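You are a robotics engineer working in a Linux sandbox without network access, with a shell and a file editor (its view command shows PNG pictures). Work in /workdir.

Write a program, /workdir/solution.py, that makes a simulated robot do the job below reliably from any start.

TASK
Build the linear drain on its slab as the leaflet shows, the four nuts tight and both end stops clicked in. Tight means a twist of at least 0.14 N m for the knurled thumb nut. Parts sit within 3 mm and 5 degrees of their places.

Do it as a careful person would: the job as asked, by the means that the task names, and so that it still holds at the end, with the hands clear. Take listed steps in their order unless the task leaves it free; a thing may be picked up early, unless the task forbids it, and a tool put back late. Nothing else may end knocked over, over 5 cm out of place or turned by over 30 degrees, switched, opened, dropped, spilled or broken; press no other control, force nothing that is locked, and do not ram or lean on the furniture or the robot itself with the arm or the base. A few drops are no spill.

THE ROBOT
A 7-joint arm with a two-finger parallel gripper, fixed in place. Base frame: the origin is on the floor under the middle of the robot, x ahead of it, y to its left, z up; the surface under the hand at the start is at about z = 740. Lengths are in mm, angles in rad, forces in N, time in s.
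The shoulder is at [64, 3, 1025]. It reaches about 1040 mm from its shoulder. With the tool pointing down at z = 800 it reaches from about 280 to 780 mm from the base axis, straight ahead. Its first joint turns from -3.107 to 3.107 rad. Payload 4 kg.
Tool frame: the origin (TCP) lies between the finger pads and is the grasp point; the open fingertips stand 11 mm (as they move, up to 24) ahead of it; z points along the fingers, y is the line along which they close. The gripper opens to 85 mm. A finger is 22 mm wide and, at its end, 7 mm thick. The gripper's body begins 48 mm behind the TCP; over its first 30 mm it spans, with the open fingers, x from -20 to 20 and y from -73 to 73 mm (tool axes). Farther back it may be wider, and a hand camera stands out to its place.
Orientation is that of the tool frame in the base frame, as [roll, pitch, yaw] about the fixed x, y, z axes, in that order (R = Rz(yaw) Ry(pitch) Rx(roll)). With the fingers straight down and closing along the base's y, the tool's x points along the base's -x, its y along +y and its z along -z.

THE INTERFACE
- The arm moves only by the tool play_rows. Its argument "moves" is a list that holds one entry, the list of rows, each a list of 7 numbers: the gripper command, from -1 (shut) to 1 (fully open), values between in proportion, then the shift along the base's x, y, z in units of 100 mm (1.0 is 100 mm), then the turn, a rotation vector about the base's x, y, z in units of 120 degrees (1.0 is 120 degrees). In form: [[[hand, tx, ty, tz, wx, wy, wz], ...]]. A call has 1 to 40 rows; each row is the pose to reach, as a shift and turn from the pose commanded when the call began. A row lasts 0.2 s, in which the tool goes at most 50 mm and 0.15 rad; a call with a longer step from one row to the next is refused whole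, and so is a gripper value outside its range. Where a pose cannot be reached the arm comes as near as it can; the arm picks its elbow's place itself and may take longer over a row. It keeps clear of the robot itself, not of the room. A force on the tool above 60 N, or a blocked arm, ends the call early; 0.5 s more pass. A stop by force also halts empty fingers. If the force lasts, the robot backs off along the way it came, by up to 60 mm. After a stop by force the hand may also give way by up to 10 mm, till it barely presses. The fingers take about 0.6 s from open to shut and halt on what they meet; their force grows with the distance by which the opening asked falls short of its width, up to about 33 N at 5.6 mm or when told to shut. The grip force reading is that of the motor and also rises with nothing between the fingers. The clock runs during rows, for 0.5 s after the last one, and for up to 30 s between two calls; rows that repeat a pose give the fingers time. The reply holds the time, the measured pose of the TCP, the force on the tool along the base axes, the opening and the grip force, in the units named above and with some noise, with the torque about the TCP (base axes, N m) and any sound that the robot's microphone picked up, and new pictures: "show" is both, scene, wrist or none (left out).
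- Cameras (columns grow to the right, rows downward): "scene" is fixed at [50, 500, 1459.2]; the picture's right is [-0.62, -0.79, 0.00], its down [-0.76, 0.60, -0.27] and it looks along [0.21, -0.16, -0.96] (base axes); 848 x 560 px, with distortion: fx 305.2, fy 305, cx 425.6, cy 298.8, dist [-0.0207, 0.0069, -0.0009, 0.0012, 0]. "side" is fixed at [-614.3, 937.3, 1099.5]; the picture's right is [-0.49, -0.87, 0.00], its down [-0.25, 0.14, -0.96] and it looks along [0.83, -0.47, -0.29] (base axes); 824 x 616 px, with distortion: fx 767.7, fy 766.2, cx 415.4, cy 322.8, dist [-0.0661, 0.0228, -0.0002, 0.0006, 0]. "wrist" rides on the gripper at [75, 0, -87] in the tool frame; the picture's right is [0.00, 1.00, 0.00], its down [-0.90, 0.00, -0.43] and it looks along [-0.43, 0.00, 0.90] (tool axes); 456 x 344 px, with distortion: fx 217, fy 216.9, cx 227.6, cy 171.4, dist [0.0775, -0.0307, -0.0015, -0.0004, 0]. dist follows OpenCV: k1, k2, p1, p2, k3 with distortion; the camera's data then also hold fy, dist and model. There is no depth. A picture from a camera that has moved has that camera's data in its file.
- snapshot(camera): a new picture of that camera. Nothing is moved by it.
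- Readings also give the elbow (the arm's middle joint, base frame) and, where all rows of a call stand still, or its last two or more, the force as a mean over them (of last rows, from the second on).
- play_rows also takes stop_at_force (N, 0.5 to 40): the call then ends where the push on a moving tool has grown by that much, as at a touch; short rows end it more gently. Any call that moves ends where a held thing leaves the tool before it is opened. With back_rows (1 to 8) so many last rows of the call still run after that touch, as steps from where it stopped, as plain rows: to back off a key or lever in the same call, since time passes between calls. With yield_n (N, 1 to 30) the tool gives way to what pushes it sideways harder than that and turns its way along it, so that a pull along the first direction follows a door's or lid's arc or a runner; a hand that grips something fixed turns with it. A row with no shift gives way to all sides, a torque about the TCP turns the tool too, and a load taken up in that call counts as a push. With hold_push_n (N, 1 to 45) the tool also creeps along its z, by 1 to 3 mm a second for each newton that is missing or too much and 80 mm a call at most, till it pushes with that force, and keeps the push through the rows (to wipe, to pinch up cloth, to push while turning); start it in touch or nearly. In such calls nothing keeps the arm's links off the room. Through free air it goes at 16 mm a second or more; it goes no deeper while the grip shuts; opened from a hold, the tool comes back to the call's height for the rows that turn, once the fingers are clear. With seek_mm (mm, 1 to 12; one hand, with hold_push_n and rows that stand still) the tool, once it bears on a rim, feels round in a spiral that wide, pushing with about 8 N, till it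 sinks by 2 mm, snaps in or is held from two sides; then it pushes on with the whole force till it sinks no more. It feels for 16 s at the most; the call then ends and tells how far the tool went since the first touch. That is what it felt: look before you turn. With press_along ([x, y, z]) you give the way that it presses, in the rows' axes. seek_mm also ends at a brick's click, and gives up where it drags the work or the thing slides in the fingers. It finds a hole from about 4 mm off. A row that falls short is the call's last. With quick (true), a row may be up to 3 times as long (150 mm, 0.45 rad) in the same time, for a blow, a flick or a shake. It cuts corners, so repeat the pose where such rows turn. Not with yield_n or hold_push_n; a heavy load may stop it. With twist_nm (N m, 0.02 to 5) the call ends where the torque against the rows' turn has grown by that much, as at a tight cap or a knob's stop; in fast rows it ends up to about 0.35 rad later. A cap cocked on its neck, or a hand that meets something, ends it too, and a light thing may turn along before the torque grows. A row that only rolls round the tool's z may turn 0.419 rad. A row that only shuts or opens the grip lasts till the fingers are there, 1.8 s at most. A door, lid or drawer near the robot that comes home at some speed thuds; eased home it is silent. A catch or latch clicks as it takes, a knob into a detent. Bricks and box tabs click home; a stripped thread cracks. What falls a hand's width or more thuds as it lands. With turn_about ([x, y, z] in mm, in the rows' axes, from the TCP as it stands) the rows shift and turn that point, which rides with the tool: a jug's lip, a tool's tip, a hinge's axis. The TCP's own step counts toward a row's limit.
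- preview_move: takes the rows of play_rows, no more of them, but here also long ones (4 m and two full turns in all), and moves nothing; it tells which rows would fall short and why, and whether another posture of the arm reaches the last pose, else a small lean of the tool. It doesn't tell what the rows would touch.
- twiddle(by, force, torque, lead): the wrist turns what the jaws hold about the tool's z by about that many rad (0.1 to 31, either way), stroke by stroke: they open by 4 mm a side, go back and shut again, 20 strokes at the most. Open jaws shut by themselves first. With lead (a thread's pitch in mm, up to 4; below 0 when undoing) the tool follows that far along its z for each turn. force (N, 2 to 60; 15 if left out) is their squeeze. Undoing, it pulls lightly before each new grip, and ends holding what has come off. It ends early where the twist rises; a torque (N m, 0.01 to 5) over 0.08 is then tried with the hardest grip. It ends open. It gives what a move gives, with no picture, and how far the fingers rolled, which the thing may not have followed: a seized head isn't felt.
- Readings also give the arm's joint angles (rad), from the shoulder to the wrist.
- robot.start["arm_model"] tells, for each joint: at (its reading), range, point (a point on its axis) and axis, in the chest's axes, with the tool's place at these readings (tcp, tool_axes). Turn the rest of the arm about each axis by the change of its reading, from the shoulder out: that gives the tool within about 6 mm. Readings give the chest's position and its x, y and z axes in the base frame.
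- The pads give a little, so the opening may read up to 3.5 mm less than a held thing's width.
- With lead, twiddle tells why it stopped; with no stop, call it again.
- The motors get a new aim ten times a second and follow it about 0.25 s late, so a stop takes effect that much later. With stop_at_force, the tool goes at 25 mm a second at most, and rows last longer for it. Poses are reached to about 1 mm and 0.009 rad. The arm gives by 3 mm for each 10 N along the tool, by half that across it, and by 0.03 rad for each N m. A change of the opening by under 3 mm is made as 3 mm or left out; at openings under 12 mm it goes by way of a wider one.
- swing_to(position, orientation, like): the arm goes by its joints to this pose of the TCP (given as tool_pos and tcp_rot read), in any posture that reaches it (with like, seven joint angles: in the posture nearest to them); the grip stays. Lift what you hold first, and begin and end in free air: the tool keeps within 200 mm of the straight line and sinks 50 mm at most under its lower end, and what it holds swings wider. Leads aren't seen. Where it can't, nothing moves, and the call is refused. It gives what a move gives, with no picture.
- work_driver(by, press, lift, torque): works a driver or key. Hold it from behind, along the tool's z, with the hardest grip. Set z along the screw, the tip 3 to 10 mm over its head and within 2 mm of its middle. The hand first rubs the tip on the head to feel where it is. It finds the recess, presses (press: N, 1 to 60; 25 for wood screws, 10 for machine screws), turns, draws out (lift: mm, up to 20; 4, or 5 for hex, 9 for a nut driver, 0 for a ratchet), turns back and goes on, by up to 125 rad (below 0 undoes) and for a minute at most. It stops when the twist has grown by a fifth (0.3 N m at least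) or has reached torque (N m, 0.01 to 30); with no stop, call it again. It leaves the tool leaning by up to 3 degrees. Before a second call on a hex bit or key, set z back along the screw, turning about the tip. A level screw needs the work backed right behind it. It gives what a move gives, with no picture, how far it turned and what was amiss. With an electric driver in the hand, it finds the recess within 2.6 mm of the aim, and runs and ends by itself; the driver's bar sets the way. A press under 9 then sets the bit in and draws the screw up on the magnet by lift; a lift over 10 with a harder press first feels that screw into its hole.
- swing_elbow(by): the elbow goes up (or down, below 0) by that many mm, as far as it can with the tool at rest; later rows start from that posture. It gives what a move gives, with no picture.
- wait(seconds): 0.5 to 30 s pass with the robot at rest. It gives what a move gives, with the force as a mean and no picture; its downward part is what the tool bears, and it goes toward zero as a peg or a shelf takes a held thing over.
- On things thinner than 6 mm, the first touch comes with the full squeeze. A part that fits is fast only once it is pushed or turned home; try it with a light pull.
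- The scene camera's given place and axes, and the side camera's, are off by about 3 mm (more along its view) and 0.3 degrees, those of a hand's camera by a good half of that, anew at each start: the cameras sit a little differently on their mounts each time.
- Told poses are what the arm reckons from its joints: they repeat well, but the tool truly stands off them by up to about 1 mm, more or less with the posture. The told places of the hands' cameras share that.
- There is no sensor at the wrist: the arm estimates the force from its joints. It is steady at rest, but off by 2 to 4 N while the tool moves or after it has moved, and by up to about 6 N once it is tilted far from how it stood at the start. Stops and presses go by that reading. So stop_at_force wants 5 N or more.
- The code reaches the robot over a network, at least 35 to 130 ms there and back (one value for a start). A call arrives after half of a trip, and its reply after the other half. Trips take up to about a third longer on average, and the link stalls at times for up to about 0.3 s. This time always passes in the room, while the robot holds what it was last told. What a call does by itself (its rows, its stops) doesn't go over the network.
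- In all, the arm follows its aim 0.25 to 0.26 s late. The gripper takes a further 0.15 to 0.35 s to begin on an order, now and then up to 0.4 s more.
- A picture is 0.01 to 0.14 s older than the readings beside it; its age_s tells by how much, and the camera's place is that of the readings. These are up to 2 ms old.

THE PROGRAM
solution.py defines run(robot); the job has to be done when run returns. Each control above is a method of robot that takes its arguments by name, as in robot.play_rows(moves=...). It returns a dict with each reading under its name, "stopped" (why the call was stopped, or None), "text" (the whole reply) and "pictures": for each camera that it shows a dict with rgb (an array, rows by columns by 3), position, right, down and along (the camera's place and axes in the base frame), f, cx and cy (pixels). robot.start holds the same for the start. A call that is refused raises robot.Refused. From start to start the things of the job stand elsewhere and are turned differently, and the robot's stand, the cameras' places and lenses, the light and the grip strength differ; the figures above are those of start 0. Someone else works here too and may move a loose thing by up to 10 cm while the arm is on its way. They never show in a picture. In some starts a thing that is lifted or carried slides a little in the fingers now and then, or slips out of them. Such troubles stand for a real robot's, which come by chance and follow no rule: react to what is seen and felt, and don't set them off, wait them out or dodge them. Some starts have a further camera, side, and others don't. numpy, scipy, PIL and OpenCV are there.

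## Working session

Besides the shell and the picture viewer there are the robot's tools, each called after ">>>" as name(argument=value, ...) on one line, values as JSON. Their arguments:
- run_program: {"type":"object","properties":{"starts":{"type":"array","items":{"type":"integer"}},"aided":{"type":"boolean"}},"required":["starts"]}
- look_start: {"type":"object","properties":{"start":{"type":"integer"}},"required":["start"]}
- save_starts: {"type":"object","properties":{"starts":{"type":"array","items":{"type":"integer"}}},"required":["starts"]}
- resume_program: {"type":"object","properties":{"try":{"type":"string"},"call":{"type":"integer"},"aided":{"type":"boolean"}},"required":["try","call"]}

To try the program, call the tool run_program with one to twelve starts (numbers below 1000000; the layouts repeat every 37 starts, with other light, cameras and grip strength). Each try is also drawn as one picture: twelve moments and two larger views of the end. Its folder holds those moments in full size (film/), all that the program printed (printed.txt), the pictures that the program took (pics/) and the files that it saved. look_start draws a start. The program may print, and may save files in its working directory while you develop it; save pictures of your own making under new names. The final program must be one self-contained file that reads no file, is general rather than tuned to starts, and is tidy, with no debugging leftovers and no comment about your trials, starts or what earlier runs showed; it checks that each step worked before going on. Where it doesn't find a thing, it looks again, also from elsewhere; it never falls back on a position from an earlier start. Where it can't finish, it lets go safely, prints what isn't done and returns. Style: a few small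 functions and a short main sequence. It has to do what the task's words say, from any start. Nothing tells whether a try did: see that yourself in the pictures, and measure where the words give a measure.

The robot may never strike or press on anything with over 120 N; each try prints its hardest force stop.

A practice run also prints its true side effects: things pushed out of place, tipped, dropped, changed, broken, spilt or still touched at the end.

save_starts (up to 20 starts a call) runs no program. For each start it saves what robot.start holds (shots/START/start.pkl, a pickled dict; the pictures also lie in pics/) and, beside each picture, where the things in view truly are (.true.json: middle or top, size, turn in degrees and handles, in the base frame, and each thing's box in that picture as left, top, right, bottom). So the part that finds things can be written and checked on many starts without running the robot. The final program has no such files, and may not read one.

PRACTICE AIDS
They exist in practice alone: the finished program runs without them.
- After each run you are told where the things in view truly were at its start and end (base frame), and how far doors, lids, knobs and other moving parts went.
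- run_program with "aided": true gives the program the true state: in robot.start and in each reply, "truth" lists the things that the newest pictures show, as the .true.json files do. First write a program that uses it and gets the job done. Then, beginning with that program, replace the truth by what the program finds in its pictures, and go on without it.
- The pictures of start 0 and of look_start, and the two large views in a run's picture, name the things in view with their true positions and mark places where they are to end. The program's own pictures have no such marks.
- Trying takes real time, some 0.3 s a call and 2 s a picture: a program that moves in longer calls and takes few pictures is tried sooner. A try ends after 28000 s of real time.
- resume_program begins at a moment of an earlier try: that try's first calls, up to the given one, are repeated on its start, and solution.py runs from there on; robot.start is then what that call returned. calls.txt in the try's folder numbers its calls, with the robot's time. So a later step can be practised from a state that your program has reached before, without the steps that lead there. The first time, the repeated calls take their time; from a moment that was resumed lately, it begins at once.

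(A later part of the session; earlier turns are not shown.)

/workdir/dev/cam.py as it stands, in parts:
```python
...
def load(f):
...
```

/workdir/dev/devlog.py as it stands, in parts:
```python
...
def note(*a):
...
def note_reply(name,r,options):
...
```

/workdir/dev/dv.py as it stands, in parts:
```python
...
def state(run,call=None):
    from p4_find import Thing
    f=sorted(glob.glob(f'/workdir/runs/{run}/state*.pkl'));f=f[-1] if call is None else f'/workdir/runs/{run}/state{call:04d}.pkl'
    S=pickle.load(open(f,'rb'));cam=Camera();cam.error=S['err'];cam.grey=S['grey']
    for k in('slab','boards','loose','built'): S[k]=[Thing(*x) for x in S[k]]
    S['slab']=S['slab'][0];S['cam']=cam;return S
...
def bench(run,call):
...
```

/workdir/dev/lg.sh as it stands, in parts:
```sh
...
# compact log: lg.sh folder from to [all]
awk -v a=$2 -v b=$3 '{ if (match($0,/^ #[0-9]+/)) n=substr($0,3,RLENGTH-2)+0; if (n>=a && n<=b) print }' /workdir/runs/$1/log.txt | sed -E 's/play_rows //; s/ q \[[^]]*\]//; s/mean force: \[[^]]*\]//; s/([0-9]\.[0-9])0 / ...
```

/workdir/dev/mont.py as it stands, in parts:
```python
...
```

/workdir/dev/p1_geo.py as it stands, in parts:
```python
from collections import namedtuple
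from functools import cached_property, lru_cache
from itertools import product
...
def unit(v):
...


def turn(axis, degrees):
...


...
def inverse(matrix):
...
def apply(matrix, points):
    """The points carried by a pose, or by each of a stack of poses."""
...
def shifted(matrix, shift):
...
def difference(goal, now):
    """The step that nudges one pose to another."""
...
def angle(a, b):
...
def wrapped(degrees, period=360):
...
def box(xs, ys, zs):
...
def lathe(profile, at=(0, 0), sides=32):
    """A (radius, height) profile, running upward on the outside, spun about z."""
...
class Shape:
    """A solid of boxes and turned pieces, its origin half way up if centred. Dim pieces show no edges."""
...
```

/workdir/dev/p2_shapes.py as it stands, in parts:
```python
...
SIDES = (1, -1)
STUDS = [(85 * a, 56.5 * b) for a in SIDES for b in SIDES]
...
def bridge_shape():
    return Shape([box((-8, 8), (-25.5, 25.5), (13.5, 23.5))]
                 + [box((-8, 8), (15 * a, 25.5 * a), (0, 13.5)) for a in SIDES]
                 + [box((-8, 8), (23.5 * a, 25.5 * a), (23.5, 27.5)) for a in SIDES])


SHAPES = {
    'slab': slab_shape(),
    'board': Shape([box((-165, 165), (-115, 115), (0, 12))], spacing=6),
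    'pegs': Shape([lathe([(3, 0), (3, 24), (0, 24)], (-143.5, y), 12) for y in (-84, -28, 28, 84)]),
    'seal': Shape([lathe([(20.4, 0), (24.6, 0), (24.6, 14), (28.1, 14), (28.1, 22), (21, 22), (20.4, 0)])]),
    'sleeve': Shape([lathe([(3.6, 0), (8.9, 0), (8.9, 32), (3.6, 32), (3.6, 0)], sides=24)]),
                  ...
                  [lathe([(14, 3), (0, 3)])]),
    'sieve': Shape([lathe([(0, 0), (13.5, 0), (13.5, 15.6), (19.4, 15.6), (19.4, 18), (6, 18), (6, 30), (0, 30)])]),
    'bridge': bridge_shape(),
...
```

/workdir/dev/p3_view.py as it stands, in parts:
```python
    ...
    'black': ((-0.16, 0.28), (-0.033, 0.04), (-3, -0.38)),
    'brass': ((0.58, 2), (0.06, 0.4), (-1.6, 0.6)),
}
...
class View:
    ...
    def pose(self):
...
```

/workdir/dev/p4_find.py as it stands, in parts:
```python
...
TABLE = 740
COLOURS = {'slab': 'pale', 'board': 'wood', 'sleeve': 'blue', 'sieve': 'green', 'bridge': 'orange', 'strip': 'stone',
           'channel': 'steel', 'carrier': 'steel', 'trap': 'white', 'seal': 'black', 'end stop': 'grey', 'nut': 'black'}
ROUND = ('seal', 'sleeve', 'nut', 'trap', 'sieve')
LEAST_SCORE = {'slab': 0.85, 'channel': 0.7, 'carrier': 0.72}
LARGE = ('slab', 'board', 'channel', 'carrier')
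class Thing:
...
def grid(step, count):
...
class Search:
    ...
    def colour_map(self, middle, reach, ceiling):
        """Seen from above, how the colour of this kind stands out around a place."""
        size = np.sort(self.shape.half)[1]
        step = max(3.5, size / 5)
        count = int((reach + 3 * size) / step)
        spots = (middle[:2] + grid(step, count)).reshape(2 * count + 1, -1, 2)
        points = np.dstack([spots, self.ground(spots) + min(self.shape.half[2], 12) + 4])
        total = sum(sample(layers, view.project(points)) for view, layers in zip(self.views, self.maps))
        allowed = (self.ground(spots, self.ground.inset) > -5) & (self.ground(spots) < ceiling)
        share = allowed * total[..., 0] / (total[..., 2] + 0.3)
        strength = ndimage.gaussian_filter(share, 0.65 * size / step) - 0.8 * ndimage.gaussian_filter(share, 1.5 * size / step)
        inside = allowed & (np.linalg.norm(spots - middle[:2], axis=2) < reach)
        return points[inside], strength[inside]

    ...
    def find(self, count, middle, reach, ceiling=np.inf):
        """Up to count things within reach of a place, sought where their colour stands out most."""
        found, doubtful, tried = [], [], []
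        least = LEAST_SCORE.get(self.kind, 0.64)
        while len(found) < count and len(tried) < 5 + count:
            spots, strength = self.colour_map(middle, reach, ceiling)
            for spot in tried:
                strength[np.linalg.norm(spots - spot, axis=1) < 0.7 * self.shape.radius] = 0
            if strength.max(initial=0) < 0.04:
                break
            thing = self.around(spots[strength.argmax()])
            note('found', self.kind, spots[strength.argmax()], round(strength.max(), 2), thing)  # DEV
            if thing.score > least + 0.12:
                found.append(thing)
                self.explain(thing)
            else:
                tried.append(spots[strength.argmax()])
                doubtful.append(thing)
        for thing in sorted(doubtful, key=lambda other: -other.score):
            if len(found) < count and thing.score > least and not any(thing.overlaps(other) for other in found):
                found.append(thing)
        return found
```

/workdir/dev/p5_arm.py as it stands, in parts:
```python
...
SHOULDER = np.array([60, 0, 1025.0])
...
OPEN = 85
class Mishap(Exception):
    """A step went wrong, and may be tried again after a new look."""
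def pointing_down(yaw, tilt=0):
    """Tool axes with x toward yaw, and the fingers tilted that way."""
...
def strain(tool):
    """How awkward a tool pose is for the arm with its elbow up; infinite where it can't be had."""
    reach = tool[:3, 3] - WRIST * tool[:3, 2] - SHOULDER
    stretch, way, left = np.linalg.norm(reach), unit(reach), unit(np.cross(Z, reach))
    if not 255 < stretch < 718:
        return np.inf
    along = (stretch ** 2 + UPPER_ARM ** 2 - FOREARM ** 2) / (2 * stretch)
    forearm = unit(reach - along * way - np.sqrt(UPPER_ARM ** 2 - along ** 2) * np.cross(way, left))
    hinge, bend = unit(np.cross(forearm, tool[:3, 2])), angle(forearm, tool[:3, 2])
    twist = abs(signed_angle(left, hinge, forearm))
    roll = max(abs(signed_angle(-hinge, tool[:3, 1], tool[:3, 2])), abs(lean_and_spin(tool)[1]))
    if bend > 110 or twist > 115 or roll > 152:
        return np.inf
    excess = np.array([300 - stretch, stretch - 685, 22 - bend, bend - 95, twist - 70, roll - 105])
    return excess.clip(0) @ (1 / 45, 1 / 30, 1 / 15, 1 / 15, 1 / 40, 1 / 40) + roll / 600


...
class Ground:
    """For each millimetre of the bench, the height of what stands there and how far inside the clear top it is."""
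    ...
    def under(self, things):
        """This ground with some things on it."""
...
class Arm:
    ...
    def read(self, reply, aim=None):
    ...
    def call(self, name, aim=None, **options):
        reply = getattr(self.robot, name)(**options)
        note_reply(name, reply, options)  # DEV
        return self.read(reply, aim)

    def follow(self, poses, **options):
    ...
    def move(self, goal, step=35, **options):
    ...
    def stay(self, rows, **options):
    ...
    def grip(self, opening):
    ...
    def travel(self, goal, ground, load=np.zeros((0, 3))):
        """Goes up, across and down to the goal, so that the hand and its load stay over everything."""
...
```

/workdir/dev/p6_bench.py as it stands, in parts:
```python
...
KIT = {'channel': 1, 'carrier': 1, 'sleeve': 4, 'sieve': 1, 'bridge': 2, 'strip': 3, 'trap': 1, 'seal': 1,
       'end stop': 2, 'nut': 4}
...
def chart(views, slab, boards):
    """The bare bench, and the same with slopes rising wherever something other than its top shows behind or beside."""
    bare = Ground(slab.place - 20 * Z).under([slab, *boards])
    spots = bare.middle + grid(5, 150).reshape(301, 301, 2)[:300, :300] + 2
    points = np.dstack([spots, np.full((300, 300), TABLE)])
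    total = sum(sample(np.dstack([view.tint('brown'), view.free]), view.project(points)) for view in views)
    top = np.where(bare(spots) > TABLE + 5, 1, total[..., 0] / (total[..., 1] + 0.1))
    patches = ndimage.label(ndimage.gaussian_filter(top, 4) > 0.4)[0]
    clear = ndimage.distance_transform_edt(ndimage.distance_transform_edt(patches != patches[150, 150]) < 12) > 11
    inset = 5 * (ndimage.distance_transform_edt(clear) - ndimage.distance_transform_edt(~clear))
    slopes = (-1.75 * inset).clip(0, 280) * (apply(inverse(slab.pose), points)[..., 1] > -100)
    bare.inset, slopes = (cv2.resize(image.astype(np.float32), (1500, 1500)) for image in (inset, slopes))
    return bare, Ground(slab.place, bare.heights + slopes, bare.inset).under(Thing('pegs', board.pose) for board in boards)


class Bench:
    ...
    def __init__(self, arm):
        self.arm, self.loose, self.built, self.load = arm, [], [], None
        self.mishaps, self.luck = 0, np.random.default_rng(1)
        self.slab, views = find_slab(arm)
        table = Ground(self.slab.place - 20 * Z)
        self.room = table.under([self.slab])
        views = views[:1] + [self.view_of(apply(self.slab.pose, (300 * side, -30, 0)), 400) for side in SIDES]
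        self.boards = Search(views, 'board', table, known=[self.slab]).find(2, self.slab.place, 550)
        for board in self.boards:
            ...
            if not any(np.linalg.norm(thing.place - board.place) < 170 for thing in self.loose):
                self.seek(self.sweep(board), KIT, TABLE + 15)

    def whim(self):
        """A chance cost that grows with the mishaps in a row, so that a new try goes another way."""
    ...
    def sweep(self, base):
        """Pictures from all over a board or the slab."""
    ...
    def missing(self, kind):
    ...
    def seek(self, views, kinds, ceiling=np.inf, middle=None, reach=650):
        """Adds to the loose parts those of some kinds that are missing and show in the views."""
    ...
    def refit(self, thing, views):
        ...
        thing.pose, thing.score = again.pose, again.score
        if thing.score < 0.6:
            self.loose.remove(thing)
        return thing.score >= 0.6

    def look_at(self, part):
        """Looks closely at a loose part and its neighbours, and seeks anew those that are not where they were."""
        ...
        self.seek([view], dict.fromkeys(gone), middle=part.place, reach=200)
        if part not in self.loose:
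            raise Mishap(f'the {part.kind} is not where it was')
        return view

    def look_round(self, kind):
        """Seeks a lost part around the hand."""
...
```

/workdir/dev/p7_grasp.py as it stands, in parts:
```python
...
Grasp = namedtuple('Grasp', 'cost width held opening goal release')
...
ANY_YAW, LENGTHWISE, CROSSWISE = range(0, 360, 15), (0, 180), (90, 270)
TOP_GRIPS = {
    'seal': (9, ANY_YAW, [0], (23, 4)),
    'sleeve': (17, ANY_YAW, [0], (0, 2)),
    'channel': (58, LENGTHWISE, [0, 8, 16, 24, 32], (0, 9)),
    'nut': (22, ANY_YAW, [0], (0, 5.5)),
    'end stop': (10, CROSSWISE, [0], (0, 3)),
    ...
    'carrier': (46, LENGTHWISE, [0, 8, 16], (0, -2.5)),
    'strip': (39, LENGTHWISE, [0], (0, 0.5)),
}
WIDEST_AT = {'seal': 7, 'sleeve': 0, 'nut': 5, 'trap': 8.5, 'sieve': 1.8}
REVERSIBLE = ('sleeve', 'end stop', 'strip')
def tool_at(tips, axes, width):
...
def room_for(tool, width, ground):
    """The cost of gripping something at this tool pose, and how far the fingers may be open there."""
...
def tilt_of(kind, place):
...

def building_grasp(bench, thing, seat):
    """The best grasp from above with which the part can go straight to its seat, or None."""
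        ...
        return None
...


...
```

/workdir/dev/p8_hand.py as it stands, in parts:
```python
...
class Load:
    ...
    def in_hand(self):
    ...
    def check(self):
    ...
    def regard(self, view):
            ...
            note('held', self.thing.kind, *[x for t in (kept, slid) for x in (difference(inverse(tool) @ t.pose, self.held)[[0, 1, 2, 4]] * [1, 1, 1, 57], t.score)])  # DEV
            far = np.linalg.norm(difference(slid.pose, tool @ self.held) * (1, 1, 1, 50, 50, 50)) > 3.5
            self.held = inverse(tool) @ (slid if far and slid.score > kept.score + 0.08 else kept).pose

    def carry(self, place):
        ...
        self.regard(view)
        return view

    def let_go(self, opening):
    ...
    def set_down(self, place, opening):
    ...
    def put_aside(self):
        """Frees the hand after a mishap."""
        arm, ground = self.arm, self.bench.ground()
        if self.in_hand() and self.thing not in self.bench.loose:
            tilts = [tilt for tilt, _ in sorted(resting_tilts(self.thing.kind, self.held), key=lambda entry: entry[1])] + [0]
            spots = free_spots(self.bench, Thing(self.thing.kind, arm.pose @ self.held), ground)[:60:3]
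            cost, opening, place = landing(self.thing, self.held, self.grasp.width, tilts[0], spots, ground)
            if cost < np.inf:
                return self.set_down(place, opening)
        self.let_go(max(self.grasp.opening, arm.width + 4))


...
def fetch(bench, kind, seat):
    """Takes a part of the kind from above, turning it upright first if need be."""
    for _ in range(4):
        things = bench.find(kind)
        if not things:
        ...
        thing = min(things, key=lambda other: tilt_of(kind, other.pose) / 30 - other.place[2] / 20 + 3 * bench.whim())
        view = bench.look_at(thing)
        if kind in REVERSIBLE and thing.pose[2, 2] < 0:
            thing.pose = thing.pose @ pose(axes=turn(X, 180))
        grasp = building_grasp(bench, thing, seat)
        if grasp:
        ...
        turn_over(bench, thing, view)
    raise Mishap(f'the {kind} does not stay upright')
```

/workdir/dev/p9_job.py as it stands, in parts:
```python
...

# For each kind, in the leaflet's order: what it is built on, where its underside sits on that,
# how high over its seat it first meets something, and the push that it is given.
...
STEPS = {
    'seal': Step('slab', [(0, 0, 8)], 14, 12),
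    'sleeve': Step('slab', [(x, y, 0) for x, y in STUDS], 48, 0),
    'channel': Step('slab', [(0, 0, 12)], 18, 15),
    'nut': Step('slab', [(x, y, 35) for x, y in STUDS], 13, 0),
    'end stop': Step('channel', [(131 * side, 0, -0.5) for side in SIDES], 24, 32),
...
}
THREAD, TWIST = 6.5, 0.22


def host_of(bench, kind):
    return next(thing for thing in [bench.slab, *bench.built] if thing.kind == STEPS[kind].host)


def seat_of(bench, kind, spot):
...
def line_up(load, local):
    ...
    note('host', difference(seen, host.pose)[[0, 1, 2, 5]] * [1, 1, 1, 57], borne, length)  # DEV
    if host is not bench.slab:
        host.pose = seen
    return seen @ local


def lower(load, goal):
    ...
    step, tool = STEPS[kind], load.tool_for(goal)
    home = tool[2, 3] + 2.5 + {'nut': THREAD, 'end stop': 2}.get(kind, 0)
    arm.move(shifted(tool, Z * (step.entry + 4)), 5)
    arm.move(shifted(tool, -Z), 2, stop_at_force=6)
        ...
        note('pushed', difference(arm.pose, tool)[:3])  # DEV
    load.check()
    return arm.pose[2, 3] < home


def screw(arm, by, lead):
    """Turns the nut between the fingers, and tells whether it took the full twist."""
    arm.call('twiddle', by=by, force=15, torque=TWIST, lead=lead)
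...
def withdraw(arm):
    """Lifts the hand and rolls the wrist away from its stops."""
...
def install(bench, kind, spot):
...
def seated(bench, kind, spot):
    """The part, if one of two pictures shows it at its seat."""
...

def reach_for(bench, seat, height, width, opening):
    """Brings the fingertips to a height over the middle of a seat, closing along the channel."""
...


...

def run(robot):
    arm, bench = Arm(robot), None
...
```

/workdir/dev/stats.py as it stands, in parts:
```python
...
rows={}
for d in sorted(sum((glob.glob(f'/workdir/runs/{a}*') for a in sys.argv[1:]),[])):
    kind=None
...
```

View /workdir/dev/m1.png

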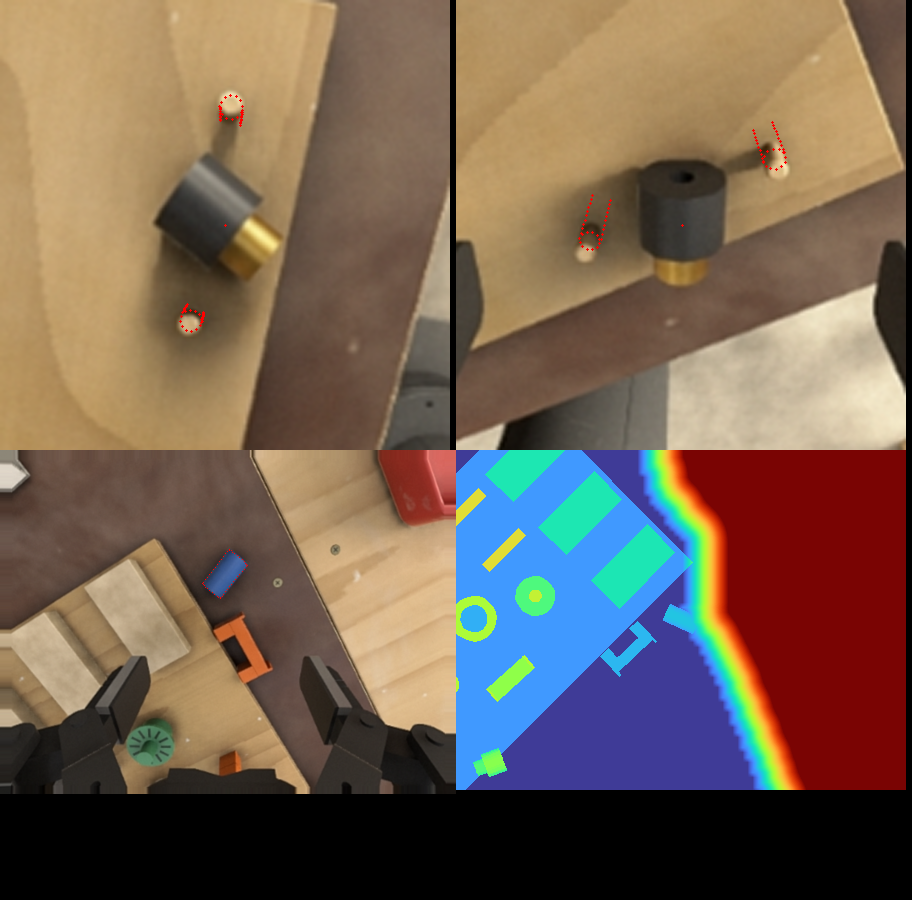

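```bash
cd /workdir/dev; cat > t21.py <<'EOF'
import pickle,numpy as np,json,glob
np.set_printoptions(precision=1,suppress=True,linewidth=200)
S=[]
for k in range(37):
    s=pickle.load(open(f'/workdir/shots/{k}/start.pkl','rb'))
    if k==0: print(list(s)); print(str(s['arm_model'])[:700])
    m=s['arm_model'];J=m['joints'] if 'joints' in m else list(m.values())[0]['joints']
    p=np.array(s['chest position'])+np.array(s['chest axes']).T@J[0]['point'];S.append(np.r_[p,J[0]['axis']])
S=np.array(S);print(S.min(0),S.max(0))
R=[]
for d in sorted(glob.glob('/workdir/runs/018*')):
    T=pickle.load(open(d+'/state0031.pkl','rb'))['slab'][0][1];R.append(max(np.linalg.norm((T@[a*85,b*56.5,0,1])[:2]-(60,0)) for a in(1,-1) for b in(1,-1)))
print(np.array(R))
EOF
python3 t21.py
```

```text
['stopped', 'text', 'time', 'tool_pos', 'tcp_rot', 'wrist_force', 'wrist_torque', 'width', 'gripper_force', 'joint angles', 'elbow', 'chest position', 'chest axes', 'pictures', 'arm_model']
{'at': [2.22599, -0.75241, 1.38719, 1.64358, 0.74072, 1.64166, 2.30034], 'range': [[-3.05433, 3.05433], [-2.19911, 2.19911], [-3.05433, 3.05433], [0.03491, 2.53073], [-3.05433, 3.05433], [-2.04204, 2.04204], [-3.05433, 3.05433]], 'point': [[60.0, 0.0, -128.4], [64.3, 3.3, 0.0], [156.9, -106.9, 153.6], [240.8, -217.9, 311.4], [376.0, -60.3, 330.6], [446.4, 18.4, 338.1], [446.6, 18.4, 170.7]], 'axis': [[0.0, 0.0, 1.0], [-0.7929, -0.6093, 0.0], [-0.4164, 0.5419, -0.73], [-0.5821, 0.4579, 0.672], [-0.6663, -0.7423, -0.0713], [-0.7441, 0.6681, -0.0015], [-0.0015, 0.0006, 1.0]], 'slides': [False, False, False, False, False, False, False], 'tcp': [446.8, 18.4, 28.6], 'tool_axes': [[-1.0, 0.0021, -0Traceback (most recent call last):
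  File "/workdir/dev/t21.py", line 7, in <module>
    m=s['arm_model'];J=m['joints'] if 'joints' in m else list(m.values())[0]['joints']
                                                         ~~~~~~~~~~~~~~~~~~~^^^^^^^^^^
TypeError: list indices must be integers or slices, not str
```

```bash
cd /workdir/dev; sed -i "s/^    m=s\['arm_model'\].*/    m=s['arm_model'];J=[dict(point=m['point'][0],axis=m['axis'][0])]/; /if k==0/d; s/J\[0\]\['axis'\]\])/J[0]['axis'],s['chest position']])/" t21.py; python3 t21.py
```

```text
[  59.8   -0.2  896.2    0.     0.     1.    -0.2   -0.2 1024.6] [  60.2    0.3  896.7    0.     0.     1.     0.2    0.3 1025.1]
[690.6 635.9 604.6 589.2 714.9 636.3 558.7 698.5 650.3 653.  669.6 651.7]
```

```bash
cd /workdir/runs; for s in 018*; do echo -n "${s#018_start}: z $(grep -m1 '^slab' $s/log.txt | sed -E 's/.*<slab \[[^ ]* [^ ]* ([^]]*)\].*> \[([^]]*)\].*/\1 cam \2/') pressed "; grep "^pressed" $s/log.txt | cut -d' ' -f2 | tr '\n' ' '; grep "^heard ." $s/log.txt | tr '\n' ' '; grep -o "heard: [a-z ]*" $s/log.txt | sort | uniq -c | tr '\n' ' '; echo; done; grep -h "^held" 018*/log.txt | sed -E 's/^held //' | awk '{ if ($1=="end") {$1="stop"; $2=""}; print }' | tr -d '[]' | awk '{k=$1; n[k]++; x[k]+=$2; xx[k]+=$2*$2; y[k]+=$3; z[k]+=$4; zz[k]+=$4*$4; s[k]+=$6; if ($11>$6+0.08) print "slid", $0} END {for (k in n) printf "%s n%d x %.2f sd %.2f y %.2f z %.2f sd %.2f score %.2f\n",k,n[k],x[k]/n[k],sqrt(xx[k]/n[k]-(x[k]/n[k])^2),y[k]/n[k],z[k]/n[k],sqrt(zz[k]/n[k]-(z[k]/n[k])^2),s[k]/n[k]}'
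```

```text
50: z 759.5 cam -1.1 1.19 1.13 1.46 3.83 -6.1 pressed 0.73 0.39 0.67 
51: z 760.5 cam 0.35 0.51 -0.96 -1.06 1.62 -0.45 pressed -0.38 0.11 -0.32 
52: z 760.8 cam 2.34 1.84 -0.02 1.85 1.42 0.23 pressed -0.18 -0.09 -0.20 -0.11 heard snap heard snap       2 heard: snap  
53: z 760. cam -0.22 0.81 1.39 0.34 -2.55 -2.55 pressed 0.22 0.23 0.16 0.26 heard snap heard snap       2 heard: snap  
54: z 759.3 cam -0.56 0.13 -0.69 -0.78 -0.28 -0.04 pressed 
55: z 759.9 cam 2.23 -1.16 -0.13 -1.43 -2.94 -0.55 pressed 
56: z 760. cam 0.26 1.03 3.66 -0.55 0.38 -2.62 pressed 0.34 0.46 0.60 0.43 heard snap heard snap       2 heard: snap  
57: z 760.1 cam 0.36 1.55 -0.93 -1.82 -1.26 -0.28 pressed 0.05 -0.02 0.06 -0.01 heard snap heard snap       2 heard: snap  
58: z 760.7 cam 2.22 0.45 -1.3 -3.14 0.52 -3.92 pressed 0.48 -0.16 0.66 
59: z 760.8 cam 1.8 2.84 -0.29 -1.81 2.03 2.26 pressed -0.15 -0.32 -0.33 
60: z 760.2 cam 0.35 0.87 -0.87 -2.23 -3.2 1.27 pressed 0.28 0.04 0.11 
61: z 759.8 cam 0.17 1.07 0.19 -2.71 -4.99 8.94 pressed -0.09 -0.26 -0.22 
slid stop  -0.11 -0.08 -0.37 0.56 0.59 0.47 -0.11 -1.81 0.31 0.68
slid bridge -0.02 -0.03 -0.24 0.27 0.59 -1.92 -0.03 0.02 0.73 0.67
slid bridge -0.2 -0.11 0.58 -0.28 0.71 -2.85 -0.05 5.14 -0.51 0.79
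slid nut 0.08 0. 0.09 0.03 0.19 -2.39 -0.03 -0.69 2.47 0.85
slid sleeve -0.5 -0.01 -0.77 0.76 0.62 0.42 0. -2.61 0.37 0.74
slid sleeve 0.24 0.04 -0.85 0.05 0.67 -0.12 0.01 0.19 -6.94 0.76
slid sleeve -0.27 -0.01 -0.87 0.03 0.68 -0.41 -0.02 -0.22 -5.46 0.80
slid sleeve 0.11 -0.05 -0.66 0.57 0.69 -0.05 -0.02 0.09 -7.29 0.78
sieve n4 x -0.32 sd 0.35 y -0.06 z 0.32 sd 0.19 score 0.65
channel n10 x -0.02 sd 0.96 y 0.11 z -0.60 sd 0.30 score 0.82
strip n21 x -0.06 sd 0.54 y 0.05 z 0.19 sd 0.93 score 0.81
trap n4 x -0.12 sd 0.63 y -0.19 z 0.02 sd 0.67 score 0.68
nut n89 x -0.06 sd 0.40 y 0.04 z 0.02 sd 0.26 score 0.69
carrier n3 x 0.03 sd 0.02 y 0.06 z 0.11 sd 1.90 score 0.80
bridge n12 x -0.64 sd 0.57 y -0.02 z 0.58 sd 0.52 score 0.71
seal n12 x -0.08 sd 0.67 y 0.05 z -0.62 sd 0.95 score 0.63
stop n8 x 0.06 sd 0.21 y -0.08 z -0.50 sd 0.43 score 0.64
sleeve n110 x -0.10 sd 0.39 y 0.02 z -0.25 sd 0.29 score 0.68
```

```bash
cd /workdir/dev; python3 - <<'EOF'
def sub(f,*pairs):
    s=open(f).read()
    for a,b in zip(pairs[::2],pairs[1::2]):
        assert s.count(a)==1,(f,a,s.count(a))
        s=s.replace(a,b)
    open(f,'w').write(s)
sub('p2_shapes.py',
"""    'pegs': Shape([lathe([(3, 0), (3, 24), (0, 24)], (-143.5, y), 12) for y in (-84, -28, 28, 84)]),
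""","""    'pegs': Shape([lathe([(3.5, 6), (3.5, 19), (0, 19)], (-143.5, y), 12) for y in (-84, -28, 28, 84)], centred=False),
    'rails': Shape([box((104 * a, 116 * a), (2, 76), (6, 29.5)) for a in SIDES], centred=False),
""",
"(15 * a, 25.5 * a), (0, 13.5)","(15 * a, 24.7 * a), (0, 13.5)",
"[(0, 0), (13.5, 0), (13.5, 15.6)","[(0, 0), (12.5, 0), (13.5, 15.6)")
sub('p3_view.py',
"""    'brass':""","""    'glossy': ((-0.16, 0.28), (-0.033, 0.04), (-3, -0.15)),
    'brass':""")
sub('p4_find.py',"'nut': 'black'}","'nut': 'glossy'}",
"LEAST_SCORE = {'slab': 0.85, 'channel': 0.7, 'carrier': 0.72}","LEAST_SCORE = {'slab': 0.85, 'channel': 0.7, 'carrier': 0.72, 'nut': 0.55}",
"""        share = allowed * total[..., 0] / (total[..., 2] + 0.3)
        strength = ndimage.gaussian_filter(share, 0.65 * size / step) - 0.8 * ndimage.gaussian_filter(share, 1.5 * size / step)
""","""        share = total[..., 0] / (total[..., 2] + 0.3)
        strength = (ndimage.gaussian_filter(share * allowed, 0.65 * size / step)
                    - 0.8 * ndimage.gaussian_filter(share * (0.4 + 0.6 * allowed), 1.5 * size / step))
""",
"len(tried) < 5 + count","len(tried) < 8 + count",
"if thing.score > least + 0.12:","if thing.score > max(least + 0.12, 0.76):")
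sub('p5_arm.py',"if not 255 < stretch < 718:","if not 255 < stretch < 733:",
"""        note_reply(name, reply, options)  # DEV
        return self.read(reply, aim)""","""        note_reply(name, reply, options)  # DEV
        if aim is not None and not reply['stopped'] and 'hold_push_n' not in options and np.abs(aim[:3, 3] - reply['tool_pos']).max() > 3: note('short', aim[:3, 3] - reply['tool_pos'])  # DEV
        return self.read(reply, aim)""")
sub('p6_bench.py',
"""    return bare, Ground(slab.place, bare.heights + slopes, bare.inset).under(Thing('pegs', board.pose) for board in boards)
""","""    fittings = [Thing('pegs' if apply(inverse(slab.pose), board.place)[0] > 0 else 'rails', board.pose) for board in boards]
    return bare, Ground(slab.place, bare.heights + slopes, bare.inset).under(fittings)
""",
"""                self.seek(self.sweep(board), KIT, TABLE + 15)
""","""                close = self.sweep(board)
                self.bare, self.room = chart(views + close, self.slab, self.boards)
                self.seek(close, KIT, TABLE + 15)
""",
"""        if thing.score < 0.6:
            self.loose.remove(thing)
        return thing.score >= 0.6
""","""        there = thing.score > min(LEAST_SCORE.get(thing.kind, 1) - 0.05, 0.6)
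        if not there:
            self.loose.remove(thing)
        return there
""",
"""        if part not in self.loose:
            raise Mishap(f'the {part.kind} is not where it was')
        return view
""","""        return view
""")
s=open('p7_grasp.py').read()
head=s[:s.index("def building_grasp")]
head=head.replace("""    'strip': (39, LENGTHWISE, [0], (0, 0.5)),
}
""","""    'strip': (39, LENGTHWISE, [0], (0, 1.5)),
}

# For turning a part over, it is pinched along one of its axes: the width there, the axis and the height of the pinch.
PINCHES = {
    'channel': [(58, Y, 15)],
    'end stop': [(10, X, 0), (51, Y, 0), (32, Z, 0)],
    'bridge': [(16, X, 4), (51, Y, 0), (10, Z, 4.75)],
    'carrier': [(46, Y, 0), (9, Z, 0)],
    'strip': [(79, X, 0), (39, Y, 0), (12, Z, 0)],
}
""")
open('p7_grasp.py','w').write(head+'''def top_grips(kind):
    """Each way to hold a part from above, as a cost, the width and the part's pose in tool axes."""
    width, yaws, tilts, tips = TOP_GRIPS[kind]
    return [(tilt / 30 + rise, width, inverse(tool_at(turn(Z, yaw) @ (0, *tips) + rise * Z, pointing_down(yaw, tilt), width)))
            for yaw, tilt, rise in product(yaws, tilts, (0, 1.5))]


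def building_grasp(bench, thing, seat):
    """The best grasp from above with which the part can go straight to its seat, or None."""
    if angle(thing.pose[:3, 2], Z) > 32:
        return None
    ground, grasps = bench.ground(thing), []
    goals = [seat @ pose(axes=turn(Z, yaw)) for yaw in (ANY_YAW if thing.kind in ROUND else LENGTHWISE)]
    for cost, width, held in top_grips(thing.kind):
        effort, opening = room_for(thing.pose @ inverse(held), width, ground)
        if effort < np.inf:
            ends = [(*room_for(shifted(goal @ inverse(held), 3 * Z), width, ground), goal) for goal in goals]
            more, release, goal = min(ends, key=lambda end: end[0])
            grasps.append(Grasp(cost + effort + more + bench.whim(), width, held, opening, goal, release))
    return min((grasp for grasp in grasps if grasp.cost < np.inf), key=lambda grasp: grasp.cost, default=None)


def pinches(kind, place):
    """Width, middle and direction of each way in which the fingers can close on a part about level."""
    axes, half = place[:3, :3], SHAPES[kind].half
    ways = [(width, apply(place, Z * height), side * axes @ axis)
            for width, axis, height in PINCHES.get(kind, [(2 * half[2], Z, 0)]) for side in SIDES]
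    if kind in ROUND:
        level, waist = unit(np.cross(axes[:, 2], Z + 1e-3 * X)), apply(place, Z * WIDEST_AT[kind])
        ways += [(2 * half[0], waist, turn(axes[:, 2], spin) @ level) for spin in range(0, 360, 20)]
    return [way for way in ways if abs(way[2][2]) < 0.45]


def side_grips(kind, place, depths=(9, 6, 4, 2.5, 1)):
    """Each way to pinch a part as it lies, as a cost, the width and the part's pose in tool axes."""
    for (width, middle, across), tilt in product(pinches(kind, place), (-36, -30, -25, -15, 0, 15, 30, 45, 55, 62)):
        down = unit(across * across[2] - Z)
        axes = np.array([np.cross(across, down), across, down]).T @ turn(Y, tilt)
        for depth in depths:
            held = inverse(tool_at(middle + depth * axes[:, 2], axes, width)) @ place
            yield abs(tilt) / 60 + 5 / depth + 3 * abs(across[2]) + 2 * (width > 70), width, held


def resting_tilts(kind, held):
    """The tool's tilts at which a held part would rest on level ground, each with a cost for what is left to do."""
    x, _, z = held[:3, 0] if abs(held[1, 2]) > 0.7 else held[:3, 2]
    if kind in ROUND and abs(held[1, 2]) > 0.7:
        return [(tilt, 7.5 + tilt / 60) for tilt in (0, 20)]
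    tilts = []
    for step in (0, 90, -90, 180) + (72, -72) * (kind in ('seal', 'trap', 'sieve')):
        tilt = wrapped(np.degrees(np.arctan2(x, -z)) + step)
        turned = pose(axes=pointing_down(0, tilt)) @ held
        tall = kind not in ROUND and kind != 'channel' and (SHAPES[kind].corners @ turned[2, :3]).max() > 18
        if -37 < tilt < 66:
            tilts.append((tilt, tilt_of(kind, turned) / 12 + 20 * tall + abs(tilt) / 60))
    return tilts


def onward_grips(kind, place):
    """The grips that get a part further from the way it rests."""
    if tilt_of(kind, place) < 25:
        flip = pose(axes=turn(X, 180 * (place[2, 2] < 0)))
        return [(width, held @ flip) for cost, width, held in top_grips(kind) if cost < 1.5][::1 + 2 * (kind in ROUND)]
    return [(width, held) for _, width, held in side_grips(kind, place, [5])
            if any(cost < tilt_of(kind, place) / 12 - 4 for _, cost in resting_tilts(kind, held))]


def free_spots(bench, thing, ground):
    """Level places with room around them, spread apart, each with a cost for how unhandy it is."""
    spots = apply(bench.slab.pose, np.c_[grid(11, 45), np.zeros(91 * 91)])
    spots[:, 2] = bench.bare(spots)
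    disc = grid(0.1, 10)[np.linalg.norm(grid(0.1, 10), axis=1) <= 1]
    size = np.linalg.norm(thing.shape.half[:2]) if thing.kind not in ROUND else thing.shape.radius
    inner, outer = (ground(spots[:, None, :2] + disc * (size + more)) - spots[:, 2:] for more in (7, 26))
    inset, radius = ground(spots, ground.inset), np.linalg.norm((spots - SHOULDER)[:, :2], axis=1)
    cost = np.linalg.norm(spots - thing.place, axis=1) / 800 + (90 - inset).clip(0) / 60 + (radius - 560).clip(0) / 150
    cost[(np.abs(inner).max(1) > 1) | (outer.max(1) > 1) | (inset < size + 28)] = np.inf
    chosen = []
    while len(chosen) < 24 and cost.min() < np.inf:
        chosen.append((cost.min() + bench.whim(), spots[cost.argmin()]))
        cost[np.linalg.norm(spots - chosen[-1][1], axis=1) < 40] = np.inf
    return chosen


def landing(kind, held, width, tilt, spots, ground):
    """Cost, opening and pose for the best way to set a held part down, so that it can be taken again."""
    ends, best = [], (np.inf, OPEN, None)
    for (cost, spot), yaw in product(spots, range(0, 360, 30)):
        axes = pointing_down(yaw, tilt) @ held[:3, :3]
        goal = pose(spot - Z * (SHAPES[kind].corners @ axes[2]).min(), axes)
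        effort, release = room_for(goal @ inverse(held), width, ground)
        ends.append((cost + effort, release, goal))
    grips = onward_grips(kind, pose(axes=pointing_down(0, tilt)) @ held)
    for cost, release, goal in sorted(ends, key=lambda end: end[0])[:80]:
        if cost < best[0] - 0.3:
            cost += min([6] + [room_for(goal @ inverse(grip), span, ground)[0] for span, grip in grips])
            best = min(best, (cost, release, goal), key=lambda end: end[0])
    return best


def turning_grasp(bench, thing):
    """The best grasp for moving a part to a free place and setting it down as near upright as one turn gets it."""
    ground, options, grasps = bench.ground(thing), {}, []
    for cost, width, held in side_grips(thing.kind, thing.pose):
        effort, opening = room_for(thing.pose @ inverse(held), width, ground)
        for tilt, more in resting_tilts(thing.kind, held) if effort < np.inf else ():
            option, alike = (cost + effort + more + bench.whim(), width, held, opening, tilt), (round(tilt), round(more), width)
            options[alike] = min(options.get(alike, option), option, key=lambda entry: entry[0])
    spots = free_spots(bench, thing, ground)
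    for cost, width, held, opening, tilt in sorted(options.values(), key=lambda option: option[0]):
        if not grasps or cost < min(grasp.cost for grasp in grasps) - 1:
            more, release, goal = landing(thing.kind, held, width, tilt, spots, ground)
            grasps.append(Grasp(cost + more, width, held, opening, goal, release))
    return min((grasp for grasp in grasps if grasp.cost < np.inf), key=lambda grasp: grasp.cost, default=None)
''')
sub('p8_hand.py',
"""            far = np.linalg.norm(difference(slid.pose, tool @ self.held) * (1, 1, 1, 50, 50, 50)) > 3.5
            self.held = inverse(tool) @ (slid if far and slid.score > kept.score + 0.08 else kept).pose
""","""            self.held = inverse(tool) @ (slid if slid.score > kept.score + 0.14 else kept).pose
""",
"""            tilts = [tilt for tilt, _ in sorted(resting_tilts(self.thing.kind, self.held), key=lambda entry: entry[1])] + [0]
            spots = free_spots(self.bench, Thing(self.thing.kind, arm.pose @ self.held), ground)[:60:3]
            cost, opening, place = landing(self.thing, self.held, self.grasp.width, tilts[0], spots, ground)
            if cost < np.inf:
                return self.set_down(place, opening)
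        self.let_go(max(self.grasp.opening, arm.width + 4))
""","""            arm.move(shifted(arm.aim, Z * 25), 8)
            tilt, _ = min(resting_tilts(kind, self.held), key=lambda entry: abs(entry[0]), default=(0, 0))
            spots = free_spots(self.bench, Thing(kind, arm.pose @ self.held), ground)
            cost, opening, place = landing(kind, self.held, self.grasp.width, tilt, spots, ground)
            with suppress(Mishap):
                if cost < np.inf:
                    return self.set_down(place, opening)
            if self.in_hand():
                arm.move(shifted(arm.aim, -Z * min(100, arm.aim[2, 3] - TABLE)), 2.5, stop_at_force=6)
        self.let_go(max(self.grasp.opening, arm.width + 4))
""",
"        arm, ground = self.arm, self.bench.ground()\n        if self.in_hand()","        arm, kind, ground = self.arm, self.thing.kind, self.bench.ground()\n        if self.in_hand()",
"""    for _ in range(4):
        things""","""    for _ in range(6):
        things""",
"""        view = bench.look_at(thing)
""","""        view = bench.look_at(thing)
        if thing not in bench.loose:
            continue
""",
"raise Mishap(f'the {kind} does not stay upright')","raise Mishap(f'the {kind} does not stay where it is put')")
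sub('p1_geo.py',"from functools","from contextlib import suppress\nfrom functools")
EOF
cat > t22.py <<'EOF'
# offline: kinematic play of the whole job from the surveyed states
from dv import *
from p9_job import *
import sys
for d in sorted(sum((glob.glob(f'/workdir/runs/{a}*') for a in sys.argv[1:]),[])):
    run=d.split('/')[-1];first=sorted(glob.glob(d+'/state*.pkl'))
    if not first: continue
    b,V=bench(run,int(first[0][-8:-4]));cs=[c for c in V if c<=int(first[0][-8:-4])]
    b.bare,b.room=chart([V[c] for c in cs[:1]+cs[7:]],b.slab,b.boards);out=[];t0=time.time()
    for kind,step in STEPS.items():
        for spot in step.spots:
            seat=seat_of(b,kind,spot)
            for k in range(5):
                things=[t for t in b.loose if t.kind==kind]
                if not things: out.append(f'NO {kind}');break
                t=min(things,key=lambda o:tilt_of(kind,o.pose)/30-o.place[2]/20)
                if kind in REVERSIBLE and t.pose[2,2]<0: t.pose=t.pose@pose(axes=turn(X,180))
                g=building_grasp(b,t,seat)
                if g:
                    b.loose.remove(t)
                    if g.cost>1.4: out.append(f'{kind}:b{g.cost:.1f}')
                    break
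                g=turning_grasp(b,t)
                if not g: out.append(f'STUCK {t}');b.loose.remove(t);break
                out.append(f'{kind}:{tilt_of(kind,t.pose):.0f}>{tilt_of(kind,g.goal):.0f}({g.cost:.1f}@{apply(inverse(b.slab.pose),g.goal[:3,3])[:2].round().astype(int)})');t.pose=g.goal
            else: out.append('LOOP')
            b.built.append(Thing(kind,seat))
    print(run[-3:].strip('t'),f'{time.time()-t0:.0f}s',' '.join(out).replace('[ ','[').replace('  ',' '),flush=True)
EOF
(python3 t22.py 018_start5[0-5] > o1.txt 2>&1 &  python3 t22.py 018_start5[6-9] 018_start6 > o2.txt 2>&1; wait); cat o1.txt o2.txt
```

```text
50 6s sleeve:90>0(4.9@[99 0]) channel:b1.6 nut:90>0(5.2@[-143 -143]) carrier:b1.6
51 5s sleeve:90>0(5.3@[484 -132]) NO nut strip:0>0(3.7@[363 -77])
52 6s nut:90>0(3.8@[484 -110]) bridge:90>0(5.6@[286  0])
53 6s sleeve:90>0(5.9@[484 -121]) sleeve:90>0(4.6@[484 -121]) nut:90>0(3.8@[484 -121])
54 7s sleeve:90>0(4.8@[484 -121]) channel:b1.5 bridge:90>0(11.1@[363 -99]) carrier:b2.3 strip:b1.7 strip:0>0(2.9@[363 -77])
55 9s sleeve:90>0(6.4@[495 -132]) sleeve:90>0(4.7@[495 -132]) nut:90>0(3.9@[484 -132]) bridge:90>90(16.0@[352 -66]) bridge:90>0(5.7@[275 -33]) strip:0>0(2.8@[330 -55])
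56 6s sleeve:90>0(4.9@[484 -22]) nut:90>90(8.4@[374 -110]) nut:90>0(3.9@[484 -22])
57 10s sleeve:90>0(4.7@[484 -132]) sleeve:90>0(5.3@[484 -132]) bridge:90>0(7.6@[363 -99]) bridge:90>90(15.6@[363 -99]) bridge:90>0(5.4@[286 -55]) strip:b1.8 strip:0>0(2.9@[308 -77])
58 22s sleeve:90>0(5.0@[143  0]) nut:90>0(4.4@[385 -110]) nut:180>90(15.3@[319 -110]) nut:90>0(3.9@[319 -110]) end stop:90>90(14.9@[242 -11]) end stop:90>90(14.8@[242 -11]) end stop:90>90(14.8@[242 -11]) end stop:90>90(14.8@[242 -11]) end stop:90>90(14.8@[242 -11]) LOOP
59 10s sleeve:90>0(6.0@[484 -132]) nut:90>90(8.4@[407 -88]) nut:90>0(3.8@[484 -121]) bridge:90>90(17.2@[396 -66]) bridge:90>0(5.5@[319 -33])
60 6s NO seal sleeve:90>0(6.0@[484 -66]) sleeve:90>0(4.9@[484 -66]) nut:90>90(8.5@[484 -132]) nut:90>0(4.0@[484 -88])
61 8s sleeve:90>90(12.5@[495 -121]) sleeve:90>0(4.5@[495 -121]) nut:90>0(4.0@[495 -121]) nut:108>90(10.1@[484 -132]) nut:90>0(3.8@[484 -132])
```

```bash
cd /workdir/dev; cat > t23.py <<'EOF'
# offline: survey again from the saved pictures
from dv import *
from p9_job import *
import sys,p4_find
for d in sorted(sum((glob.glob(f'/workdir/runs/{a}*') for a in sys.argv[1:]),[])):
    run=d.split('/')[-1];first=sorted(glob.glob(d+'/state*.pkl'))
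    if not first: continue
    b,V=bench(run,int(first[0][-8:-4]));cs=[c for c in V if c<=int(first[0][-8:-4])];t0=time.time()
    log=[];p4_find.note=lambda *a:log.append(a)
    b.bare,b.room=chart([V[c] for c in cs[:1]+cs[7:]],b.slab,b.boards);b.loose=[t for t in b.loose if t.kind in LARGE]
    b.seek([V[c] for c in cs[-6:]],KIT,TABLE+15)
    false={}
    for a in log:
        if not any(np.linalg.norm(a[4].place-t.place)<12 and t.kind==a[1] for t in b.loose): false.setdefault(a[1],[]).append(a[4].score)
    print(run[-3:].strip('t'),f'{time.time()-t0:.0f}s missing',{k:b.missing(k) for k in KIT if b.missing(k)},'low',[f'{t.kind} {t.score:.2f} {tilt_of(t.kind,t.pose):.0f}' for t in b.loose if t.score<.76],'false',{k:f'{len(v)}x{max(v):.2f}' for k,v in false.items()},flush=True)
EOF
(python3 t23.py 018_start5[0-5] > o1.txt 2>&1 &  python3 t23.py 018_start5[6-9] 018_start6 > o2.txt 2>&1; wait); cat o1.txt o2.txt; python3 -c "
from dv import *
b,V=bench('018_start58',31);print([t for t in b.loose if t.kind=='end stop'])"
```

```text
50 33s missing {} low ['carrier 0.76 0', 'nut 0.71 90'] false {'nut': '10x0.40'}
51 33s missing {} low ['nut 0.62 90'] false {'nut': '11x0.42'}
52 37s missing {} low ['bridge 0.74 0', 'strip 0.74 0', 'strip 0.73 0', 'strip 0.68 15'] false {'strip': '7x0.57', 'seal': '2x0.67'}
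53 26s missing {} low [] false {'seal': '1x0.73'}
54 40s missing {} low ['bridge 0.76 0'] false {'bridge': '2x0.39', 'strip': '5x0.50', 'end stop': '1x0.51', 'nut': '4x0.47'}
55 36s missing {} low ['nut 0.76 90'] false {'nut': '10x0.47'}
56 26s missing {} low [] false {'seal': '1x0.56', 'end stop': '1x0.52'}
57 24s missing {} low [] false {}
58 34s missing {} low ['nut 0.72 180'] false {'nut': '10x0.46'}
59 43s missing {} low ['end stop 0.75 0', 'nut 0.69 90'] false {'end stop': '9x0.57', 'nut': '11x0.46'}
60 46s missing {} low ['nut 0.69 90'] false {'seal': '7x0.55', 'nut': '11x0.45'}
61 34s missing {} low ['nut 0.67 109'] false {'nut': '11x0.61'}
[<end stop [531.4 348.2 757.7] z[-1.   -0.02 -0.  ] x1.1 s0.92>, <end stop [588.2 301.1 770.7] z[ 0.01 -0.01  1.  ] x134.8 s0.93>]
```

```bash
cd /workdir/dev; cat > ed.py <<'EOF'
def sub(f,*pairs):
    s=open(f).read()
    for a,b in zip(pairs[::2],pairs[1::2]):
        assert s.count(a)==1,(f,a,s.count(a))
        s=s.replace(a,b)
    open(f,'w').write(s)
EOF
python3 - <<'EOF'
from ed import sub
sub('p7_grasp.py',"depths=(9, 6, 4, 2.5, 1))","depths=(9, 6, 4, 2.5, 1, -0.5, -2))",
"""            held = inverse(tool_at(middle + depth * axes[:, 2], axes, width)) @ place
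            yield abs(tilt) / 60 + 5 / depth + 3 * abs(across[2]) + 2 * (width > 70), width, held
""","""            if depth + 8 * np.sin(np.radians(abs(tilt))) > 1.9:
                held = inverse(tool_at(middle + depth * axes[:, 2], axes, width)) @ place
                yield abs(tilt) / 60 + (9 - depth) ** 2 / 32 + 3 * abs(across[2]) + 2 * (width > 70), width, held
""",
"side_grips(kind, place, [5])","side_grips(kind, place, (4, -0.5))")
s=open('p9_job.py').read()
a=s.index("# For each kind, in the leaflet's order");b=s.index("def host_of")
s=s[:a]+'''# For each kind, in the leaflet's order: what it is built on, where its underside sits on that, how high over its seat
# it first meets something, the push that it is given, and the places on its top where its height is felt afterwards.
Step = namedtuple('Step', 'host spots entry push tops')
STEPS = {
    'seal': Step('slab', [(0, 0, 8)], 14, 12, []),
    'sleeve': Step('slab', [(x, y, 0) for x, y in STUDS], 48, 0, []),
    'channel': Step('slab', [(0, 0, 12)], 18, 15, []),
    'nut': Step('slab', [(x, y, 35) for x, y in STUDS], 13, 0, [(0, 0, 14)]),
    'end stop': Step('channel', [(131 * side, 0, -0.5) for side in SIDES], 24, 32, [(0, 0, 16)]),
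    'trap': Step('channel', [(0, 0, -17.5)], 17, 15, []),
    'sieve': Step('channel', [(0, 0, -6.1)], 16, 0, [(0, 0, 15)]),
    'bridge': Step('channel', [(70 * side, 0, -0.5) for side in SIDES], 24, 0, [(0, 0, 9.75)]),
    'carrier': Step('channel', [(0, 0, 23)], 9, 0, [(66 * side, 0, -2.5) for side in SIDES]),
    'strip': Step('carrier', [(x, 0, -2.5) for x in (0, 81, -81)], 12, 0, [(0, 0, 6)]),
}
THREAD, TWIST = 6.5, 0.22


'''+s[b:]
a=s.index("def reach_for");b=s.index("def run(robot)")
s=s[:a]+'''def reach_for(bench, seat, point, width, opening):
    """Brings the fingertips down to a point on a seated part, closing along the channel."""
    arm = bench.arm
    tool = min((seat @ tool_at(np.array(point), pointing_down(yaw), width) for yaw in CROSSWISE), key=strain)
    arm.opening = opening
    arm.travel(shifted(tool, Z * 16), bench.ground())
    arm.move(tool, 2.5, stop_at_force=6)
    return tool


def press(bench, seat, point, push=5):
    """Presses on a part with shut fingers, and tells how far it stands over its seat there."""
    arm = bench.arm
    tool = reach_for(bench, seat, point, 0, 0)
    arm.stay(8, hold_push_n=push)
    proud = arm.pose[2, 3] - tool[2, 3]
    note('pressed', proud)  # DEV
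    arm.move(shifted(arm.aim, Z * 25), 5)
    return proud


def tighten(bench, seat):
    """Screws a nut down until it takes the twist. One that binds on the way is backed off again."""
    reach_for(bench, seat, 8 * Z, 22, 34)
    tight = any(screw(bench.arm, 25, 0.2) for _ in range(4))
    withdraw(bench.arm)
    down = tight and press(bench, seat, STEPS['nut'].tops[0]) < 2
    if not down:
        reach_for(bench, seat, 10 * Z, 22, 34)
        screw(bench.arm, -31, -0.5)
        bench.arm.grip(34)
        withdraw(bench.arm)
    return down


def secure(bench, kind, seat):
    """Tightens or clicks a part in where that is called for, and feels whether it is right down."""
    note('heard', bench.arm.heard)  # DEV
    if kind == 'nut':
        return tighten(bench, seat)
    if kind == 'end stop' and bench.arm.heard.rfind('snap') <= bench.arm.heard.rfind('pop'):
        press(bench, seat, STEPS[kind].tops[0], 42)
    return all(press(bench, seat, point) < 1.6 for point in STEPS[kind].tops)


def attempt(bench, kind, spot):
    """One try at building a part in. After a mishap it first frees the hand and sees where the part has gone."""
    if bench.load:
        bench.load.put_aside()
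    lost = bench.mishaps and bench.missing(kind)
    thing = lost and seated(bench, kind, spot)
    if not thing:
        if lost:
            bench.look_round(kind)
        install(bench, kind, spot)
        thing = seated(bench, kind, spot)
    if not thing:
        raise Mishap(f'the {kind} is not in its seat')
    bench.built.append(thing)
    if not secure(bench, kind, seat_of(bench, kind, spot)):
        bench.loose.append(bench.built.pop())
        raise Mishap(f'the {kind} is not fast in its seat')


def build(bench, kind, spot):
    """Builds one part in, trying again after mishaps."""
    bench.arm.heard = ''
    for bench.mishaps in range(TRIES):
        try:
            return attempt(bench, kind, spot)
        except Mishap as mishap:
            note('MISHAP', mishap)  # DEV
            if bench.mishaps == TRIES - 1:
                raise


'''+s[b:]
s=s.replace("THREAD, TWIST = 6.5, 0.22","THREAD, TWIST, TRIES = 6.5, 0.22, 10")
open('p9_job.py','w').write(s)
sub('p9_job.py',
"""    home = tool[2, 3] + 2.5 + {'nut': THREAD, 'end stop': 2}.get(kind, 0)
""","""    home = tool[2, 3] + {'nut': THREAD + 2.3, 'end stop': 5, 'strip': 4.5}.get(kind, 3.7)
""",
"""    load.check()
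    return arm.pose[2, 3] < home
""","""    load.check()
    down = arm.pose[2, 3] < home
    if not down:
        arm.move(shifted(tool, Z * (step.entry + 10)), 5)
    return down
""",
"""    if host is not bench.slab:
        host.pose = seen
    return seen @ local
""","""    if host.kind == 'channel':
        host.pose = seen
    return seen @ local
""")
EOF
python3 t22.py 018_start58 018_start57; python3 t15.py; grep -n "def run" -A22 p9_job.py | tail -8
```

```text
57 9s sleeve:90>0(4.2@[484 -132]) sleeve:90>0(4.8@[484 -132]) bridge:90>0(6.3@[363 -99]) bridge:90>90(9.3@[363 -99]) bridge:90>0(4.7@[286 -55]) strip:b1.8 strip:0>0(2.2@[308 -77])
58 10s sleeve:90>0(4.5@[143  0]) nut:90>0(3.9@[385 -110]) nut:180>90(14.6@[319 -110]) nut:90>0(3.3@[319 -110]) end stop:90>90(8.5@[242 -11]) end stop:90>0(8.6@[-132 -154])
refit <carrier [2.8 659.1 755.3] z[-0. 0. 1.] x43.5 s0.92> [-0.79 -0.67 0.84 -1.66 -1.62 0.3]
held bridge [-0.69 -0.05 0.23 0.17] 0.73 [-1. -0.05 0.68 -0.2] 0.73
held bridge [0.21 0.02 0.39 -0.18] 0.58 [-1.12 -0.02 -0.48 0.29] 0.72
held sieve [-0.55 -0.03 0.21 0.84] 0.64 [-2.09 0.02 2.22 -0.02] 0.68
192-            work.pop(0)
193-        save_state(bench)  # DEV
194-        print('The drain is built.')
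195-    except Mishap as mishap:
196-        print(f'Stopped, as {mishap}. Not done: {", ".join(kind for kind, _ in work)}.')
197-        if bench and bench.load:
198-            bench.load.put_aside()
199-    arm.move(shifted(arm.aim, Z * 80))
```

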